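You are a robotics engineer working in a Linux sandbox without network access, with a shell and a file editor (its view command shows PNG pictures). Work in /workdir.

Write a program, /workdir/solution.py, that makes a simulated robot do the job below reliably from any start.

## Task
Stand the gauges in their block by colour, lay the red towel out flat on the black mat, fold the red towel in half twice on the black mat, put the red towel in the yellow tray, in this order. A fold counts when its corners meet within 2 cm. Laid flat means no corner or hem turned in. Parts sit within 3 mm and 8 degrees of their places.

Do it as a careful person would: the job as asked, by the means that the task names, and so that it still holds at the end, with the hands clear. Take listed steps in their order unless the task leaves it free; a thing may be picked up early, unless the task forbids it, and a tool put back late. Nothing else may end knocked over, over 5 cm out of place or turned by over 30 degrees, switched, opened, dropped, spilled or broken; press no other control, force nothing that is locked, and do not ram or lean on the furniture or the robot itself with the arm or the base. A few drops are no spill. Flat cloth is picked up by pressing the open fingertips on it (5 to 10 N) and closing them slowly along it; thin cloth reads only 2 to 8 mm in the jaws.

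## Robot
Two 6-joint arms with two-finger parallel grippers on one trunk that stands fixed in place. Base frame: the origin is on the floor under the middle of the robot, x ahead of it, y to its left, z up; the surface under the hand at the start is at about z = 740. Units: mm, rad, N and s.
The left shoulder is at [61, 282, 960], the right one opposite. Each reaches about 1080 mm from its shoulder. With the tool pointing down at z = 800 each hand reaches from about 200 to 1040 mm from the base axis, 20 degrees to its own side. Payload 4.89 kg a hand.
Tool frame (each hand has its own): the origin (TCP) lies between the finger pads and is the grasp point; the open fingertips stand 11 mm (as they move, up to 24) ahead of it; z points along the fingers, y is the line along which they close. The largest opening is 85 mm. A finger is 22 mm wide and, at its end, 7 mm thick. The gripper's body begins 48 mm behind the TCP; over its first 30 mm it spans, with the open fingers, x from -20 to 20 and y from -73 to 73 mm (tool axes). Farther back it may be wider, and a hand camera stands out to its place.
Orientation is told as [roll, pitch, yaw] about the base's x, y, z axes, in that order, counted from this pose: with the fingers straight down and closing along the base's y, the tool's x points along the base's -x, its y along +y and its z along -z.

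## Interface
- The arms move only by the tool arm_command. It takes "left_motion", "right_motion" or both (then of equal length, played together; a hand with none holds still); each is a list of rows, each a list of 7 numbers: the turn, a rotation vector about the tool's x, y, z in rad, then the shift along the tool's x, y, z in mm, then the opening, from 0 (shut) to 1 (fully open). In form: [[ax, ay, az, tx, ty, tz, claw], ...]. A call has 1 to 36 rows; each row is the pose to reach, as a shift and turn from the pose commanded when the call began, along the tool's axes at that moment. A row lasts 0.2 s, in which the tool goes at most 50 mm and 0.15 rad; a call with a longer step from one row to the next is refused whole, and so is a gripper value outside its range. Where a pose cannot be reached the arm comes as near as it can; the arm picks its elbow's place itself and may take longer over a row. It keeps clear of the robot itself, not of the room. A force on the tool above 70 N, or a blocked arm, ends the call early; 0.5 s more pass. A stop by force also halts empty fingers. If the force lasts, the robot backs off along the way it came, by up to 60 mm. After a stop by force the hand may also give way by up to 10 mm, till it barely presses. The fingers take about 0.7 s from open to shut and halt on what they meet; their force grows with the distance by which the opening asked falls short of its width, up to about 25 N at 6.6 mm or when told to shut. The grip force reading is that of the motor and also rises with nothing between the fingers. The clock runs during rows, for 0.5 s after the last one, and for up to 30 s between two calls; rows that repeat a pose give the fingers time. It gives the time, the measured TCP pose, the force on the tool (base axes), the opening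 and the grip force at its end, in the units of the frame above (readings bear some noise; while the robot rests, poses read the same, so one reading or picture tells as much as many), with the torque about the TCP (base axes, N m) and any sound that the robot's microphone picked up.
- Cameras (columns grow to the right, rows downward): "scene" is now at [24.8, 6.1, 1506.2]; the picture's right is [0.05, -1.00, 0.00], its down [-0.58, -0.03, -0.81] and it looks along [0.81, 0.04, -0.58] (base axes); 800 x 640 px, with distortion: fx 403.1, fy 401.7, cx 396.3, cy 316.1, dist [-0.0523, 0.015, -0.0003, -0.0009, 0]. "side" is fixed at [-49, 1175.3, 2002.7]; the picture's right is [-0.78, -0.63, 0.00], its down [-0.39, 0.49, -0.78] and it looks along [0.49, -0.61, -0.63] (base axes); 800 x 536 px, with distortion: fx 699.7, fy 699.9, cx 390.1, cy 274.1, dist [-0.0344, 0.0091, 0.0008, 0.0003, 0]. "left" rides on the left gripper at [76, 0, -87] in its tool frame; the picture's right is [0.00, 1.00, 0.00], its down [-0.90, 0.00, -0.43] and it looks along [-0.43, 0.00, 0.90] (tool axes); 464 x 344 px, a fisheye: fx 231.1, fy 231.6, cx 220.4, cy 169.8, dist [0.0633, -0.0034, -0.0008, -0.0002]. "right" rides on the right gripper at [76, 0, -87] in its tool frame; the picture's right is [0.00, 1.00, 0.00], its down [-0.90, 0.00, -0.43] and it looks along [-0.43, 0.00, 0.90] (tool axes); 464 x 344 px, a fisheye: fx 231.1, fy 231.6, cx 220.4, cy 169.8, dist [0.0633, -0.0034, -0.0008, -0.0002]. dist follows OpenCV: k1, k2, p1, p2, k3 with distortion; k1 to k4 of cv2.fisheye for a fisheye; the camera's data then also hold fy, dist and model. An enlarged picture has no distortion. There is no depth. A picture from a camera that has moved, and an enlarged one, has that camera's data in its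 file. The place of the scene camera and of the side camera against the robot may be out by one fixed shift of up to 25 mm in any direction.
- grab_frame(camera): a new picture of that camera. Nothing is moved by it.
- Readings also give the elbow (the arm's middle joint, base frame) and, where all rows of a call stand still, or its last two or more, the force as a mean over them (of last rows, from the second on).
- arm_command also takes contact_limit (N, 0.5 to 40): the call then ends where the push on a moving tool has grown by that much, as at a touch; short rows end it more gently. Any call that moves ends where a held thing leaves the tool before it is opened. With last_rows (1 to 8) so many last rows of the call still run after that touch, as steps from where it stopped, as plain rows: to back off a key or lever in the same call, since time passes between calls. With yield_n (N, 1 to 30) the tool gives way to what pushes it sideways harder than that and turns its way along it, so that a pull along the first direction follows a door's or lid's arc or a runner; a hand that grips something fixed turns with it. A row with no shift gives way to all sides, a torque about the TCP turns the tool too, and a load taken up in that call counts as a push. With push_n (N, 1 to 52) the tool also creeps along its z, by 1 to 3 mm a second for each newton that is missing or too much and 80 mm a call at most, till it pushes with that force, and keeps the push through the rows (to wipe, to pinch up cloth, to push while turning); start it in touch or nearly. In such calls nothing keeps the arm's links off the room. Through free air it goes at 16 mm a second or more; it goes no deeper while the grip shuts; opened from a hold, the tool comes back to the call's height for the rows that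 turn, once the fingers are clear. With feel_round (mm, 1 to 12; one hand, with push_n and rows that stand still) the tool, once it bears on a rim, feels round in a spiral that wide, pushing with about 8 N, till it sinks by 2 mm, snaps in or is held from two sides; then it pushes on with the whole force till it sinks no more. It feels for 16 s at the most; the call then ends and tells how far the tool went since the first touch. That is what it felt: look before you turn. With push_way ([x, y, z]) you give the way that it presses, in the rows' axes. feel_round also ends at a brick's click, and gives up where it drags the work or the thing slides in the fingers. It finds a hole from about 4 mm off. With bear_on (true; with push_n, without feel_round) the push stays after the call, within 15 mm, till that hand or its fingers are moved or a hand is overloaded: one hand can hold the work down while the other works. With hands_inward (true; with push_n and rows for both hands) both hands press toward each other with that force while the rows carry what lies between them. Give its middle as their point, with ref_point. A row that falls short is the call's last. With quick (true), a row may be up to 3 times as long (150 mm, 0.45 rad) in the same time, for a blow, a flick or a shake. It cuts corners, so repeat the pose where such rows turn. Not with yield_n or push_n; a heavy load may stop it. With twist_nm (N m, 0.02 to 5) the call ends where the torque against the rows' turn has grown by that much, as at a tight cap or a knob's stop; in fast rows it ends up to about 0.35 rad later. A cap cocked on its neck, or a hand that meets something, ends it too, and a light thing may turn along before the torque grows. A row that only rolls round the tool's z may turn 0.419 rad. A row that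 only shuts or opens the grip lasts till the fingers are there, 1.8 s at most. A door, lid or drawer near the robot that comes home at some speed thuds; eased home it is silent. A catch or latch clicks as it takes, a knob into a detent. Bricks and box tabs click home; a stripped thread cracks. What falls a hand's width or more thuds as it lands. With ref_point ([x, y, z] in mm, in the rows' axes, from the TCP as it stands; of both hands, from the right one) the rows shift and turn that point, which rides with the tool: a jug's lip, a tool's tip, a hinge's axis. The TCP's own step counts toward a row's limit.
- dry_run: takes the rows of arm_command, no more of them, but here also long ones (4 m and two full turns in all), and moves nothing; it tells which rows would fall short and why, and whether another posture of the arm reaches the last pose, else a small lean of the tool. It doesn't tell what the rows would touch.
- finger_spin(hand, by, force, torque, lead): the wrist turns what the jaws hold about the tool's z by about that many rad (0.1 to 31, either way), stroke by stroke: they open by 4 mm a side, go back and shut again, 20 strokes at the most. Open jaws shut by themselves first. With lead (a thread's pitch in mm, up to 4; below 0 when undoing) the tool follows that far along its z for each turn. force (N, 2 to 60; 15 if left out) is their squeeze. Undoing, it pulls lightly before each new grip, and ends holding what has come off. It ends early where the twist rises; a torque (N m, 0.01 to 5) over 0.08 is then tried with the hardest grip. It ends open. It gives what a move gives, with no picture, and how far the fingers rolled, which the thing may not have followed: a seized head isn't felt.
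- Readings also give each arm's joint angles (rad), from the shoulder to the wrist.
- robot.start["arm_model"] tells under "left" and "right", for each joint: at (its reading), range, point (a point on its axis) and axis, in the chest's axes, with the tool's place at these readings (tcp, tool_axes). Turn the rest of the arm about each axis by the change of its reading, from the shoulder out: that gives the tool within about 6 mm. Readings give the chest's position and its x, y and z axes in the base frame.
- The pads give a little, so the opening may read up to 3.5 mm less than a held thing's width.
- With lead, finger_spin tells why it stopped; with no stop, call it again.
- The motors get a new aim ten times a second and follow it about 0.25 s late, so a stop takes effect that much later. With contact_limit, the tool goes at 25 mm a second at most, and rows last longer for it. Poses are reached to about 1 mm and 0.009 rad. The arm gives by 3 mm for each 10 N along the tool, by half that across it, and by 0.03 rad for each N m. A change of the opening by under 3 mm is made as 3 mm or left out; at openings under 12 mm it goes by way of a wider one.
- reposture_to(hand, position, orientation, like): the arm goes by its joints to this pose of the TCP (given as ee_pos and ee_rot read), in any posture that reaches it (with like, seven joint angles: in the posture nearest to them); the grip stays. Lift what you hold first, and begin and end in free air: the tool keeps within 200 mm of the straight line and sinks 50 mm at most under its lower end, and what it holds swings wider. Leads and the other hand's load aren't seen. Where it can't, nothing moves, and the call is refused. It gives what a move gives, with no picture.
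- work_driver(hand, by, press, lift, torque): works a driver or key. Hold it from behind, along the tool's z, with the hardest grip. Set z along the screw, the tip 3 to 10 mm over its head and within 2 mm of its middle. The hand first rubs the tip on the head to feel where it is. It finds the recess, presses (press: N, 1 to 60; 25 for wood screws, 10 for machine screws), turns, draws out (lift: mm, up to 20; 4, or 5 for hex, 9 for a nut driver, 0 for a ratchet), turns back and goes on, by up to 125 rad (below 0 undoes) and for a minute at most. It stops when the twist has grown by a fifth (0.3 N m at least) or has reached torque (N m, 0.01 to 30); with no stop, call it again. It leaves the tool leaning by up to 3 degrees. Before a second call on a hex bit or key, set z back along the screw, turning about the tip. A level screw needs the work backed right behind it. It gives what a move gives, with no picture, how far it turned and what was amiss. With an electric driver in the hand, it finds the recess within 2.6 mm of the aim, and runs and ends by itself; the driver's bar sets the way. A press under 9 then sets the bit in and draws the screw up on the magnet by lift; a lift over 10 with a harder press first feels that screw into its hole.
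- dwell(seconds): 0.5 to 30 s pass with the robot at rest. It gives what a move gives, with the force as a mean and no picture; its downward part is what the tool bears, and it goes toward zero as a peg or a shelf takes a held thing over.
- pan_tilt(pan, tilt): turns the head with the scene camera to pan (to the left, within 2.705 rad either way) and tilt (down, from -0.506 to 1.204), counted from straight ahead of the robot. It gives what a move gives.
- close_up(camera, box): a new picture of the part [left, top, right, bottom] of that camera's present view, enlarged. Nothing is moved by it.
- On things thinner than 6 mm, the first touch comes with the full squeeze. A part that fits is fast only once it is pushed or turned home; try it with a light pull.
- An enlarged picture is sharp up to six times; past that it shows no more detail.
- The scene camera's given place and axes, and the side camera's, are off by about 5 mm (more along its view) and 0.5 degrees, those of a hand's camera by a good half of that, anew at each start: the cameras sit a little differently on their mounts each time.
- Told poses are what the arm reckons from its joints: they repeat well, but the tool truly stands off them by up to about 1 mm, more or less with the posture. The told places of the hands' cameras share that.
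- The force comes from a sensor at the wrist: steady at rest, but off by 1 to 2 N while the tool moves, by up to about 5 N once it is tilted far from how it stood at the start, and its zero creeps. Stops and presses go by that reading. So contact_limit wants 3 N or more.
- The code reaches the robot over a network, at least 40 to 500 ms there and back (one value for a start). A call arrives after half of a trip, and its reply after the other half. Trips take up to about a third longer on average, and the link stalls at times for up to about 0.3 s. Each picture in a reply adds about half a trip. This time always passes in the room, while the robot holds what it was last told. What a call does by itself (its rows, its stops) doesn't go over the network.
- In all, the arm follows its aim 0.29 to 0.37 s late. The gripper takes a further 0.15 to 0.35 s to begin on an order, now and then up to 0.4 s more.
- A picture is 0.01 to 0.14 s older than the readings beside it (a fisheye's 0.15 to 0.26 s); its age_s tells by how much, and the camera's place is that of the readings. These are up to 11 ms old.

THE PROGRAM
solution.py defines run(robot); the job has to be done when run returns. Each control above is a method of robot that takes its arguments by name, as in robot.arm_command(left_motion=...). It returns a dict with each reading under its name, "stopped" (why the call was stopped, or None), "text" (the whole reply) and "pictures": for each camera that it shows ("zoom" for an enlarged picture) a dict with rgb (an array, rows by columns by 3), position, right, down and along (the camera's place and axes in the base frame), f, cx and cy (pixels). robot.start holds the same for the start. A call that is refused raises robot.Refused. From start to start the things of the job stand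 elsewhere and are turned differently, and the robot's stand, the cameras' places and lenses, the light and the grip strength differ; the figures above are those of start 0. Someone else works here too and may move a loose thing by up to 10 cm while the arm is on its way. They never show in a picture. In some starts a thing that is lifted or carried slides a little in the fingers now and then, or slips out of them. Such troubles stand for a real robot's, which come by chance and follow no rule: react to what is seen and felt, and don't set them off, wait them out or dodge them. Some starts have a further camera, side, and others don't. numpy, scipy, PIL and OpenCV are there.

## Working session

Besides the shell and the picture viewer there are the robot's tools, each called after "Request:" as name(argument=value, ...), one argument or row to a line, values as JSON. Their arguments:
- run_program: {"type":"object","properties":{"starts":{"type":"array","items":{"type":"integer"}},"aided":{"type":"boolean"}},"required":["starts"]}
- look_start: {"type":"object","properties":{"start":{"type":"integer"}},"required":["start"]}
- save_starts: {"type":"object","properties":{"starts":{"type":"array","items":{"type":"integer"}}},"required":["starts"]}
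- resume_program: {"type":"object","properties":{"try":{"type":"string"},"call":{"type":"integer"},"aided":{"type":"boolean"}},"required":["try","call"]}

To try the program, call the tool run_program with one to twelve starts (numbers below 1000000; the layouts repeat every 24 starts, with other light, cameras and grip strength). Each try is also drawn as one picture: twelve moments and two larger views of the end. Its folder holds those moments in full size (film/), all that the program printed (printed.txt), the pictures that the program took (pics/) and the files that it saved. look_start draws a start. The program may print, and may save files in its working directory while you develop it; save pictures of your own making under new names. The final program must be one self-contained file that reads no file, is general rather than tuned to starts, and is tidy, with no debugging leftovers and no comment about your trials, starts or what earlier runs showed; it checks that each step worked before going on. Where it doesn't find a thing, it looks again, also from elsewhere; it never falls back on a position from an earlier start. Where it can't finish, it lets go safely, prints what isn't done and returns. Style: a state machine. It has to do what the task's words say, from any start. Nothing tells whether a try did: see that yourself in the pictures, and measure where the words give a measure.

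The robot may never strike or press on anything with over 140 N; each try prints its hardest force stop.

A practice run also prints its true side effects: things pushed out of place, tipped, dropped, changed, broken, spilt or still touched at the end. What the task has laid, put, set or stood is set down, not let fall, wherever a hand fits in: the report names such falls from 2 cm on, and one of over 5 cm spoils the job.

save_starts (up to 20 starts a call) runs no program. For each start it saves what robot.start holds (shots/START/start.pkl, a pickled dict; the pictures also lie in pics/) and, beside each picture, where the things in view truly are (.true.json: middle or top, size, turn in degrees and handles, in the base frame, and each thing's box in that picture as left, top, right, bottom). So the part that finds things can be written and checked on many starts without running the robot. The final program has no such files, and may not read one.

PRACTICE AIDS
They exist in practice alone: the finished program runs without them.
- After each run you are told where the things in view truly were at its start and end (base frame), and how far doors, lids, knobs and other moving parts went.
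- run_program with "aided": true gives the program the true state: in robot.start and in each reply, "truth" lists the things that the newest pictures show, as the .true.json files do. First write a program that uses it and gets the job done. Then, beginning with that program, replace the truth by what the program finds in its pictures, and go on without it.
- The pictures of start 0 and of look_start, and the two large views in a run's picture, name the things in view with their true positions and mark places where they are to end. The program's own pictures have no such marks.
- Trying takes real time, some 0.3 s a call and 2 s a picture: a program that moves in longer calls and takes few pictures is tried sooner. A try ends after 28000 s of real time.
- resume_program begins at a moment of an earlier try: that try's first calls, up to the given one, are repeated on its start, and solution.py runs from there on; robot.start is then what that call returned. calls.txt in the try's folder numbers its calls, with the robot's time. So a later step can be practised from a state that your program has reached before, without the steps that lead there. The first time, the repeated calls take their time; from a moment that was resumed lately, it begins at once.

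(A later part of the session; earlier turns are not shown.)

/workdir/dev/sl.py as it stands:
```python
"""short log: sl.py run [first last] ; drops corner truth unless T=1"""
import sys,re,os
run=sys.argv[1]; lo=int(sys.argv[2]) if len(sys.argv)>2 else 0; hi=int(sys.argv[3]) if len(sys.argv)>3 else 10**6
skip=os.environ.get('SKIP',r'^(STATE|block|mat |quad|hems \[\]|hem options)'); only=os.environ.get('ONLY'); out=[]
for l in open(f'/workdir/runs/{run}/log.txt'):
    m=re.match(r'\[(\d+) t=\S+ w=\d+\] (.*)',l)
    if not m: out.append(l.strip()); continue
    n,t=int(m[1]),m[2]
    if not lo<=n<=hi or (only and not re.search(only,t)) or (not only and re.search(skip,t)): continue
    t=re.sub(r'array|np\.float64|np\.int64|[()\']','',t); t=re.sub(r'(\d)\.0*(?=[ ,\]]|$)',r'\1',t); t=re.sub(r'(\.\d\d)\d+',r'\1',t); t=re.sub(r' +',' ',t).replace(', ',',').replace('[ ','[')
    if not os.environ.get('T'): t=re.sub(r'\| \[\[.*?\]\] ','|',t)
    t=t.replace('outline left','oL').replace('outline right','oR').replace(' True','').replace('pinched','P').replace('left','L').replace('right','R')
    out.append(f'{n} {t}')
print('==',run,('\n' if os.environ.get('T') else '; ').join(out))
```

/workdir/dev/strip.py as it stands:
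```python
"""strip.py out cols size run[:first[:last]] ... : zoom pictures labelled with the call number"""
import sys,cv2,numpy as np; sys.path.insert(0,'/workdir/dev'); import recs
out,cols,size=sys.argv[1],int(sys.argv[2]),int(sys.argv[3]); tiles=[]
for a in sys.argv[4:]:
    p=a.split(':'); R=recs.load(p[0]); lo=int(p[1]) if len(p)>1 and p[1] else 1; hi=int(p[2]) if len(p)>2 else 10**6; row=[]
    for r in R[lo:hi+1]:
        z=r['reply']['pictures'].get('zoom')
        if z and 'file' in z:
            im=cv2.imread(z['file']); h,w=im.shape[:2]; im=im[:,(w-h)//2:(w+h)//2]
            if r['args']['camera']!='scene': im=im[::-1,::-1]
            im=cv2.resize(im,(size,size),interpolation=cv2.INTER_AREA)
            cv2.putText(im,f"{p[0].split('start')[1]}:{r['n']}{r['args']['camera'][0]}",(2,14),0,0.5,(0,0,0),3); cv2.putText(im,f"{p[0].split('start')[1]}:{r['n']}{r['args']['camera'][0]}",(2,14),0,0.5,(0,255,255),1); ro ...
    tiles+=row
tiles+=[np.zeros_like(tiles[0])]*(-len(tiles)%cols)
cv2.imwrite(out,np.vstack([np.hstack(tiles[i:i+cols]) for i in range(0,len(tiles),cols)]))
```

View /workdir/dev/v.png

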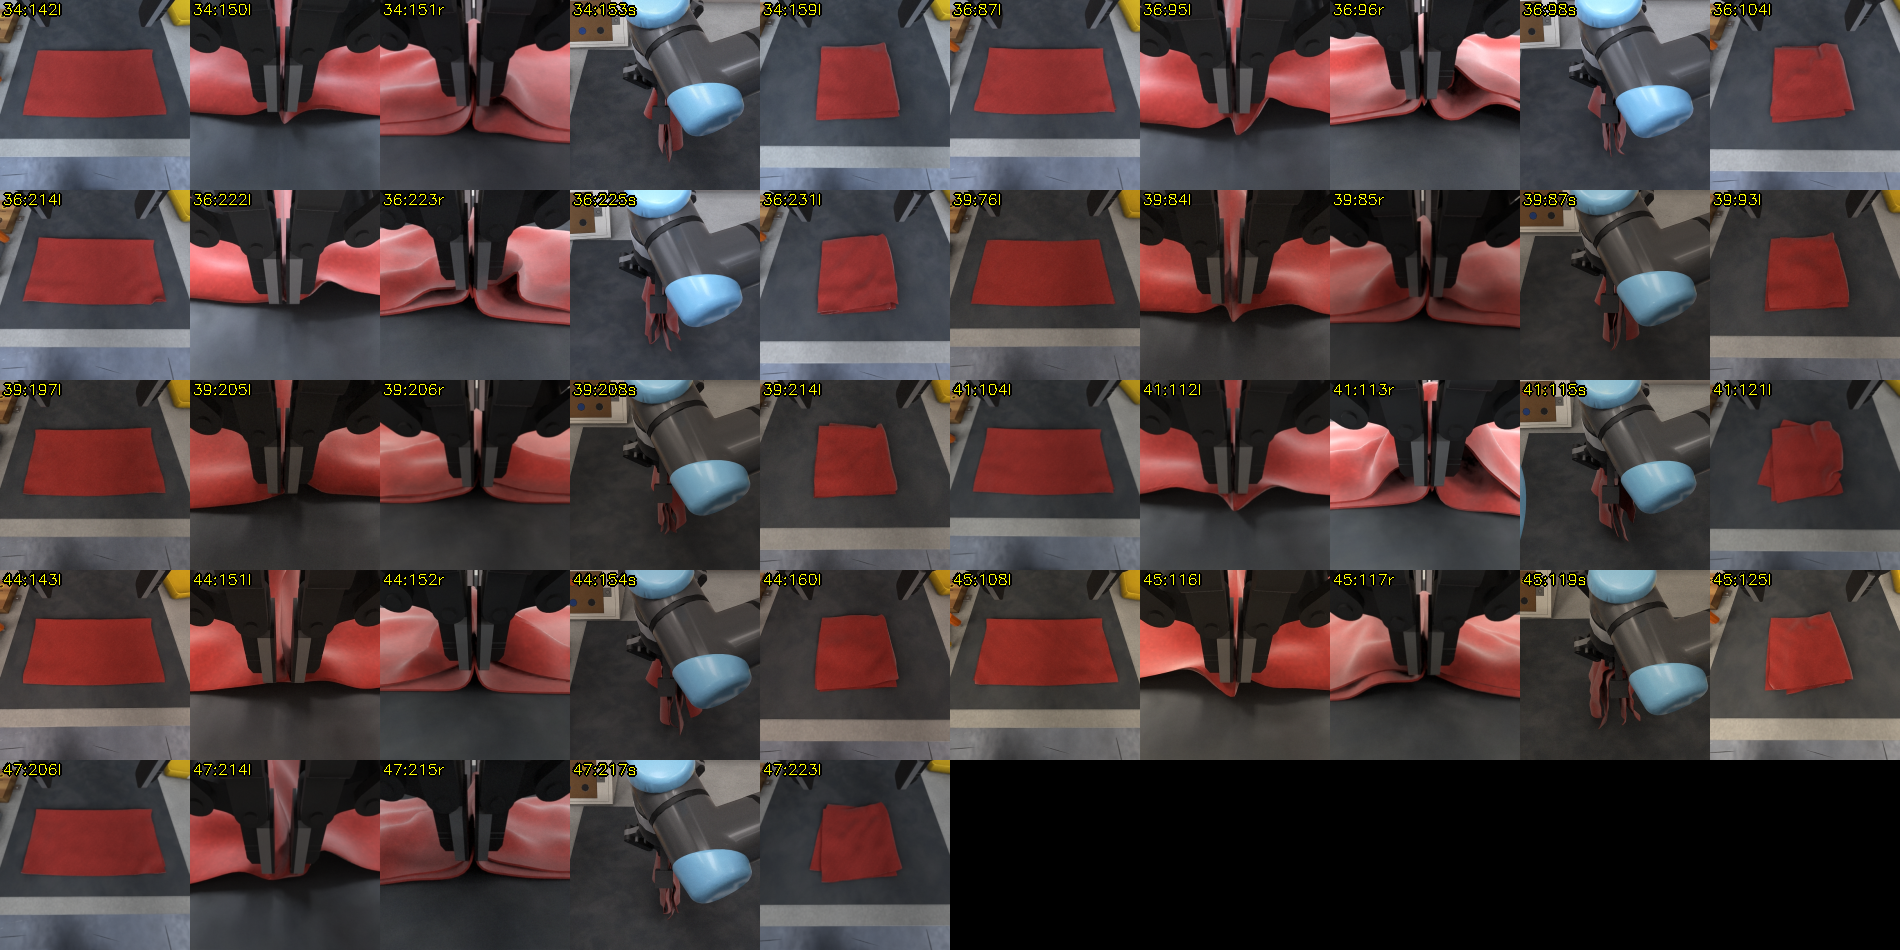

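```bash
cd /workdir
ls runs | grep -E '^0(19|24|25|26)'; for r in 019 024 025 026; do python3 dev/sl.py ${r}_start14 | cut -c1-900; done; ls src/old; cat src/old/xlib.py | head -40
```

```text
019_start14
024_start14
025_start14
026_start14
== 019_start14 7 P 5.30 |0.47; 10 moved [0,5.3] None |0.36; 12 moved [0,5.3] None |0.24; 14 moved [0,5.3] None |0.12; 16 turned |0.13
== 024_start14 6 closed [2.5,[1 ,0.2,5.6],[801.16,56.75,743.76],2.5,[-4.8,0.1,8.2],[813.37,-219.94,743.36]] None; 7 P [2.5,2.5] |0.91; 8 laid |0.47; 9 opened |0.51; 12 fold1 |0.51; 14 outline 0.52 [[834,100],0.8,[170,290],[839,-239],1.2,[270,170],[669,-238],0.9,[170,310],[666,97],1.1,[320,170]] |0.51; 14 hem -12 crease 156.94; 16 above [1.22]; 17 closed [2.5,[-0.4,0.1,7.2],[815.52,-69.07,744.03]] None; 18 P [2] |0.44; 21 lift 15 |0.44; 23 lift 35 |0.43; 25 lift 55 |0.4; 28 clamped 0 2 |0.4; 29 hanging [-0.9,0.3,-0.6] [0.3,0 ,0 ] |0.14; 30 moved [2,0,1,2] None |0.22; 31 opened |0.21; 33 fold2 |0.22; 35 outline 0.26 [[897,-67],2.9,[90,80],[729,-24],3.5,[70,40],[827,-28],6.1,[30,80],[746,-16],4,[30,60],[799,-218],4.3,[110,50]] |0.22
== 025_start14 6 outline 0.52 [[834,100],0.8,[170,280],[839,-239],1.2,[270,170],[669,-238],1,[170,310],[666,97],1.1,[320,170]] |0.51; 6 hem -12 crease 156.93; 9 pushed [-0.2,0.1,0.4] [16.26,1.16,-3.64] |0.5; 11 lifted |0.5; 12 above [0.85,2.37]; 13 closed [1.7,[-0.5,-1.5,7.4],[679.48,-70.05,742.08],2,[0.1,0.3,6.9],[821.61,-70.20,743.79]] None; 14 P [1.7,2] |0.46; 17 moved [1,1.7,1,2] None |0.13; 18 moved [1,1.7,0,2] None |0.25; 19 opened |0.25; 21 fold2 |0.26; 23 outline 0.29 [[679,-206],0.8,[160,160],[862,-29],1,[50,60],[680,-43],1.2,[160,150],[857,-192],5,[120,40],[842,-210],4.3,[30,150]] |0.26
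== 026_start14 6 outline 0.52 [[834,100],0.8,[170,280],[839,-239],1.2,[270,170],[669,-238],1,[170,310],[666,97],1.1,[320,170]] |0.51; 6 hem -12 crease 156.94; 9 pushed [-3 ,-0.9,5.3] [17.3 ,0.33,-4.55] |0.5; 11 rocked [-1 ,0.2,7.3] [0.82,-0.13,-1.76] |0.5; 14 closed [33.9,[-0.7,0.9,1.9],[685.72,-66.56,741.58],45.6,[-0.6,0.4,-0.1],[821.44,-69.85,742.36]] stopped in row 10 R hand: the held thing L the tool; the commanded pose is now the measured one; 15 moved [1,1.7,1,1.7] None |0.48; 18 moved [1,1.7,1,1.7] None |0.15; 19 moved [1,2,1,1.7] None |0.27; 20 opened |0.28; 22 fold2 |0.28; 24 outline 0.30 [[868,-34],1.8,[40,80],[673,-205],1.1,[160,140],[742,-3],1,[50,100],[843,-195],2.6,[120,90],[691,-40],5.1,[40,30],[672,-56],3.7,[150,40]] |0.28
40_towel_vision.py
50_towel_work.py
x1.py
x10.py
x11.py
x12.py
x13.py
x14.py
x15.py
x16.py
x17.py
x18.py
x19.py
x2.py
x20.py
x21.py
x22.py
x23.py
x24.py
x3.py
x4.py
x5.py
x6.py
x7.py
x8.py
x9.py
xlib.py
xlib2.py
def begin(robot):
    st=dict(robot.start); st['pictures']={c:robot.grab_frame(camera=c)['pictures'][c] for c in ('left','right')}
    robot.call=None; robot.pan_tilt(pan=0.0,tilt=0.66); st['pictures']['scene']=robot.grab_frame(camera='scene')['pictures']['scene']
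    robot.start=st; rig=Rig(robot); w=TowelWork(rig); w.mat=np.array(truth(rig,'black mat')['top'],float)
    return rig,w
def own(): return np.array(truth(None,'red towel')['own_corners'],float)
def tipshot(rig,h):
    p,a=rig.measured(h); return rig.zoom(h,box_around(p+a[:,2]*22,np.array([34,34,20])))
def pinch_both(w,grips,opening,force=7,rows=8):
    rig=w.rig; poses={}
    for h,(spot,line) in grips.items():
        bearing=heading(spot-(60,420*SIDE[h],0)); pref=-SIDE[h]*np.pi/2 if abs(line[0])>0.7 else bearing
        w.yaw[h]=pref+wrap(heading(line)+np.pi/2-pref,np.pi)
        poses[h]=fingertips_at(h,spot,w.yaw[h],opening,level=True)
    rig.move({h:[(vec(rig.aim[h][0][:2],max(rig.aim[h][0][2],860)),None,None),(vec(p[:2],860),a,opening),HOLD,(p+UP*3,a,None)] for h,(p,a) in poses.items()},settle=2)
    closing=[(None,None,opening*s) for s in vec(1,1,1,1,1,1,1,np.linspace(1,0,rows+1)[1:],0,0,0)]
    r=rig.move({h:closing for h in grips},push_n=force)
    log('closed',[(rig.width(h),rig.force(h),w.tips(h)) for h in grips],r['stopped'])
    for h in grips: rig.aim[h]=(rig.measured(h)[0],poses[h][1])
    rig.move({h:[(rig.aim[h][0]+UP*15,None,None)] for h in grips},step=10,settle=1)
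    log('pinched',[rig.width(h) for h in grips],tnote())
def snap(w,z=760,half=(200,220,30)): w.rig.zoom('scene',box_around(vec(w.mat[0]-30,w.mat[1],z),np.array(half)))
def frame():
    C=own(); C[:,2]=MAT_TOP; o=np.argsort(C[:,0]); near=sorted(C[o[:2]],key=lambda c:-c[1]); far=sorted(C[o[2:]],key=lambda c:-c[1]); return near,far

def rub(w,strokes,force=5,opening=0.,step=6):
    rig=w.rig; paths={}; ups={}
    for h,(a,b) in strokes.items():
        w.yaw[h]=heading(a-(60,420*SIDE[h],0))
        far=max((a,b),key=lambda p:norm(p[:2]-(60,420*SIDE[h])))
        p,ax=fingertips_at(h,far,w.yaw[h],opening,True); paths[h]=(p+a-far,p+b-far,ax)
    rig.move({h:[(vec(rig.aim[h][0][:2],max(rig.aim[h][0][2],860)),None,None),(vec(a[:2],860),ax,opening),HOLD,(a+UP*4,None,None)] for h,(a,b,ax) in paths.items()},settle=2)
    r=rig.move({h:[HOLD]*6+[(b+UP*4,None,None)] for h,(a,b,ax) in paths.items()},step=step,settle=2,push_n=force)
    log('rubbed',[(rig.force(h),w.tips(h).round()) for h in strokes],r['stopped'],tnote())
    for h in strokes: rig.aim[h]=(rig.measured(h)[0],paths[h][2])
    rig.move({h:[(rig.aim[h][0]+UP*15,None,None),(rig.aim[h][0]+UP*110,None,None)] for h in strokes},step=30,settle=1)
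    log('lifted',tnote())
def scoop(w,h,edge,out,op=42.,tilt=0.11,pref=None,shots=False,gap=5,force=7):
    rig=w.rig; pref=-SIDE[h]*np.pi/2 if pref is None else pref
    yaw=pref+wrap(heading(out)+np.pi/2-pref,np.pi); w.yaw[h]=yaw
```

```bash
cd /workdir; python3 dev/strip.py dev/v.png 6 300 019_start14 024_start14
```

```text
(no output)
```

View /workdir/dev/v.png

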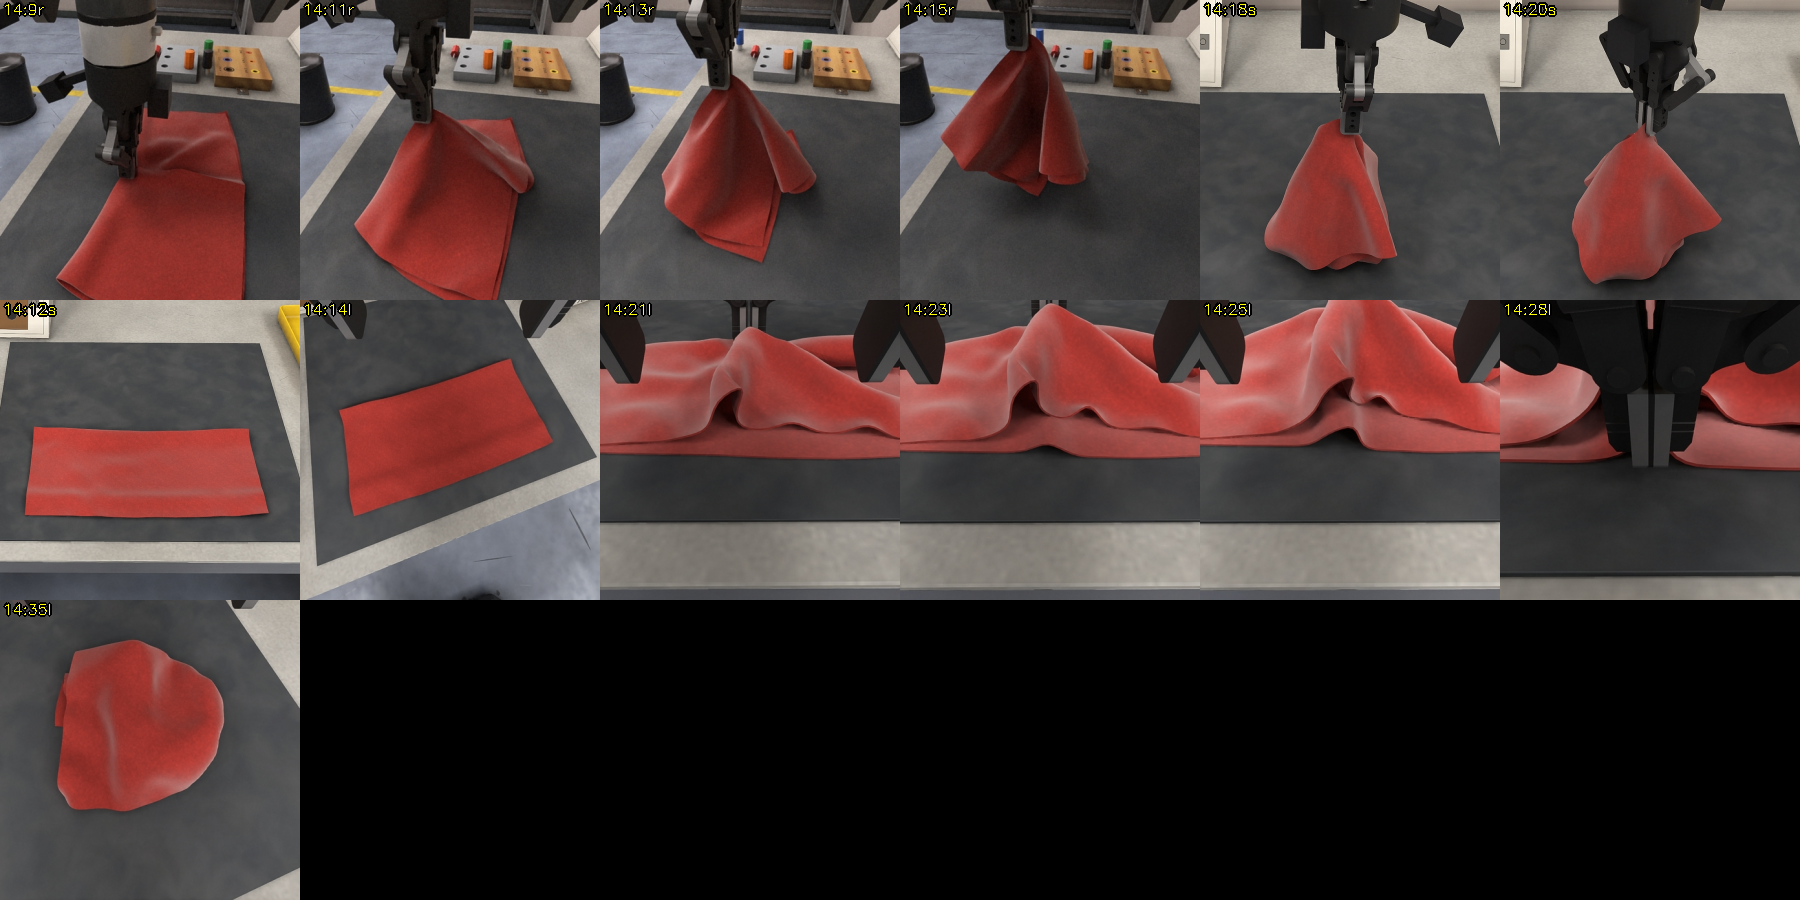

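```bash
cd /workdir; wc -l src/*.py
```

```text
   422 src/10_base.py
   286 src/20_gauge_vision.py
   398 src/30_gauge_work.py
   166 src/40_towel_vision.py
   199 src/50_towel_work.py
   334 src/55_towel_work.py
   152 src/60_job.py
    48 src/dev_hook.py
    16 src/y1.py
  2021 total
```

```bash
cd /workdir; cat src/50_towel_work.py
```

```text
# ---------------------------------------------------------------- handling cloth

CORNER_GRIPS = ((29, 48.0), (34, 56.0), (24, 38.0))
PRESS = 7.0


def bearing_of(hand, spot):
    return heading(spot[:2] - (60, 420 * SIDE[hand]))


def fingertips_at(hand, spot, yaw, opening=0.0, level=False):
    """The most upright pose that reaches a spot with the fingertips; level keeps both tips equally high."""
    outwards = way(bearing_of(hand, spot))
    towards = way(yaw) * np.sign(way(yaw) @ outwards) if level else outwards
    for lean in np.arange(0, 0.85 if level else 1.3, 0.04):
        axes = turn(np.cross(towards, UP), lean) @ tool(yaw)
        place = spot - axes[:, 2] * tip_ahead(opening) + UP * 11 * abs(axes[2, 0])
        if spare_reach(hand, place, axes) > 10:
            return place, axes
    raise Retry("a part of the towel is out of reach")


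def on_fingertip_edge(spot, yaw, lean, opening):
    """The leaning pose whose fingertips lie level with a spot and begin there, as seen along yaw."""
    axes = tool(yaw, lean)
    lower = way(yaw) * 22 + axes[:, 0] * 11 if lean < 0 else -axes[:, 0] * 11
    return spot + lower - axes[:, 2] * tip_ahead(opening), axes


class ClothHands:
    """Both hands as tools for cloth: they look, pinch, carry, rub and let go."""

    def __init__(self, rig):
        self.rig = rig
        self.yaw = dict.fromkeys(HANDS, 0.0)
        self.twist = dict.fromkeys(HANDS, 0.0)
        self.obstacles = {}

    def has_room(self, place, axes, opening):
        points = hand_points(opening) @ axes.T + place
        return all(thing.distance(points).min() > 4 for thing in self.obstacles.values())

    def park(self, *hands):
        paths = {}
        for hand in hands:
            here, place = self.rig.aim[hand][0], vec(490, SIDE[hand] * 590, 1020)
            if norm(here - place) > 10:
                paths[hand] = [(vec(here[:2], max(here[2], 900)), None, None), (place, tool(), None)]
        if paths:
            self.rig.move(paths)

    def overhead(self, hand, centre, half):
        """A picture of a patch of the table, from as straight above as the hand's reach allows."""
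        for slant, aside in ((s, a) for s in np.arange(0.25, 1.0, 0.1) for a in (0, 50, 100, 150)):
            place, axes = viewpoint(centre + LEFT * SIDE[hand] * aside, 2.05 * half, 0.0, slant)
            if spare_reach(hand, place, axes) > 8:
                break
        self.rig.travel(hand, place, axes, FULL_OPEN, settle=2)
        return self.rig.zoom(hand, box_around(centre, vec(half, half + 20, 0)))

    def watch(self, hand, centre, half):
        """The towel's outline; if the picture cuts it off, another is taken from farther away."""
        for half in (half, half + 50):
            centre = vec(centre[:2], MAT_TOP)
            view = self.overhead(hand, centre, half)
            outline = Outline(view, "towel", centre[:2] - half - 50, centre[:2] + half + 50)
            log('outline', hand, round(outline.area / TOWEL_SIDE ** 2, 3), outline.whole, tnote())
            if outline.whole or any(self.holds(other) for other in HANDS):
                break
            centre = (outline.points.min(0) + outline.points.max(0)) / 2
        return outline

    def holds(self, hand):
        return self.rig.opening[hand] == 0 and self.rig.width(hand) > 0.5

    def tips(self, hand):
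        place, axes = self.rig.measured(hand)
        return place + axes[:, 2] * tip_ahead(0) - UP * 11 * abs(axes[2, 0])

    def hover(self, poses, height=5.0):
        """Bring each hand from above to just over its (place, axes, opening)."""
        if not all(self.has_room(*pose) for pose in poses.values()):
            raise Retry("there is no room for a hand at the towel")
        aim = self.rig.aim
        self.rig.move({hand: [(vec(aim[hand][0][:2], max(aim[hand][0][2], 870)), None, None),
                              (vec(place[:2], 870), axes, opening), HOLD, (place + UP * height, axes, None)]
                       for hand, (place, axes, opening) in poses.items()}, settle=2)
        for hand, (place, _, _) in poses.items():
            if norm((self.rig.measured(hand)[0] - place)[:2]) > 6:
                raise Retry("a hand did not get to the towel")

    def press(self, paths, force=PRESS, step=4.0, stay=False):
        """Follow paths while bearing on the cloth; with stay the push lasts after the move."""
        rig = self.rig
        poses = rig.rows(paths, step)
        reply = rig.play(poses, push_n=force, bear_on=stay)
        for hand, track in poses.items():
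            rig.aim[hand] = (rig.measured(hand)[0], track[-1][1])
        return reply

    def gather(self, hands):
        """Press the open fingertips on the cloth, close them and lift a little; tells whether all hold."""
        rig = self.rig
        shares = vec(np.ones(7), np.linspace(1, 0, 9)[1:], np.zeros(3))
        openings = {hand: rig.opening[hand] for hand in hands}
        for _ in range(3):
            reply = self.press({hand: [(None, None, opening * share) for share in shares]
                                for hand, opening in openings.items()})
            if not reply["stopped"]:
                break
            openings = {hand: rig.width(hand) for hand in hands}
            rig.opening.update(openings)
        rig.move({hand: [(rig.aim[hand][0] + UP * 15, None, 0.0)] for hand in hands}, step=10, settle=1)
        log('pinched', [(h, self.tips(h).round(), rig.width(h)) for h in hands], tnote())
        return all(self.holds(hand) for hand in hands)

    def pinch(self, grips, height=5.0):
        """Pinch with each hand at its (spot, yaw, opening)."""
        self.hover({hand: (*fingertips_at(hand, spot, yaw, opening, True), opening)
                    for hand, (spot, yaw, opening) in grips.items()}, height)
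        self.yaw.update({hand: yaw for hand, (_, yaw, _) in grips.items()})
        return self.gather(list(grips))

    def corner_grip(self, hand, corner, size, body=1):
        """A grip that closes along one hem of a corner; body is +1 if the towel is to lie beyond the hands."""
        inset, opening = CORNER_GRIPS[size % len(CORNER_GRIPS)]
        for twist in np.array([-1, 1, 3]) * SIDE[hand] * body * np.pi / 4:
            yaw, bend = heading(corner.inward) + twist, wrap(twist, np.pi)
            spot = (corner.place + way(heading(corner.inward) - bend) * inset
                    + way(heading(corner.inward) + bend) * 16)
            try:
                place, axes = fingertips_at(hand, spot, yaw, opening, True)
            except Retry:
                continue
            if norm(split(axes)[1]) < 0.6 and self.has_room(place, axes, opening):
                self.twist[hand] = twist
                return spot, yaw, opening
        return None

    def carry(self, poses):
        """Play rows with cloth in the fingers, and go on after a stop that left the grip as it was."""
        rig = self.rig
        for _ in range(4):
            stopped = rig.play(poses)["stopped"]
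            if not all(self.holds(hand) for hand in poses):
                raise Retry("the towel has slipped from the fingers")
            if not stopped:
                return
            log('carry stopped', stopped)
            if max(norm(rig.force(hand)) for hand in poses) > 20:
                break
            done = np.argmin(sum(norm(np.array([pose[0] for pose in track]) - rig.aim[hand][0])
                                 for hand, track in poses.items()))
            poses = rig.rows({hand: track[done:] for hand, track in poses.items()}, 48.0)
        raise Retry("something is in the way of the hands")

    def move_tips(self, routes, step=30.0, settle=0):
        """Carry the cloth through spots, each hand at the yaw that is set for it."""
        self.carry(self.rig.rows({hand: [(*fingertips_at(hand, spot, self.yaw[hand]), None) for spot in spots]
                                  for hand, spots in routes.items()}, step, settle))

    def release(self, *hands, opening=FULL_OPEN):
        """Open the fingers, give the cloth time to settle, and lift the hands straight up."""
        rig = self.rig
        rig.move({hand: [(None, None, opening)] for hand in hands}, settle=6)
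        rig.move({hand: [(rig.aim[hand][0] + UP * 70, None, None)] for hand in hands}, step=20)

    def rub(self, strokes):
        """Press the closed fingertips on the cloth and draw them from one spot to another."""
        rig, poses = self.rig, {}
        for hand, (start, end) in strokes.items():
            far = max((start, end), key=lambda spot: norm(spot[:2] - (60, 420 * SIDE[hand])))
            place, axes = fingertips_at(hand, far, bearing_of(hand, far), 0.0, True)
            poses[hand] = (place + start - far, axes, 0.0)
        self.hover(poses)
        self.press({hand: [HOLD] * 6 + [(rig.aim[hand][0] + end - start, None, None)] + [HOLD] * 2
                    for hand, (start, end) in strokes.items()}, 5.0, 6.0)
        rig.move({hand: [(rig.aim[hand][0] + UP * 15, None, None), (rig.aim[hand][0] + UP * 80, None, 30.0)]
                  for hand in strokes}, step=30)

    def scoop(self, hand, edge, out):
        """Pinch a folded edge: one fingertip stays on the cloth while the other shoves the edge towards it."""
        rig, opening = self.rig, 46.0
        self.yaw[hand] = heading(out) + np.pi / 2
        axes = turn(np.cross(UP, out), 0.13) @ tool(self.yaw[hand])
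        outer = axes[:, 1] * np.sign(axes[:, 1] @ out) * opening / 2
        place = vec((edge + out * 5)[:2], MAT_TOP) - axes[:, 2] * tip_ahead(opening) - outer
        if spare_reach(hand, place, axes) < 8:
            return self.pinch({hand: (edge - out * 14, heading(out), 56.0)})
        self.hover({hand: (place, axes, opening)}, 3.0)
        self.press({hand: [HOLD] * 8}, stay=True)
        start = rig.aim[hand][0]
        self.press({hand: [(start - out * opening / 2 * (1 - share), None, opening * share)
                           for share in vec(np.linspace(1, 0, 15)[1:], 0, 0, 0)]})
        rig.go(hand, rig.aim[hand][0] + UP * 12, opening=0.0, step=10, settle=2)
        log('scooped', rig.width(hand), tnote())
        return self.holds(hand)
```

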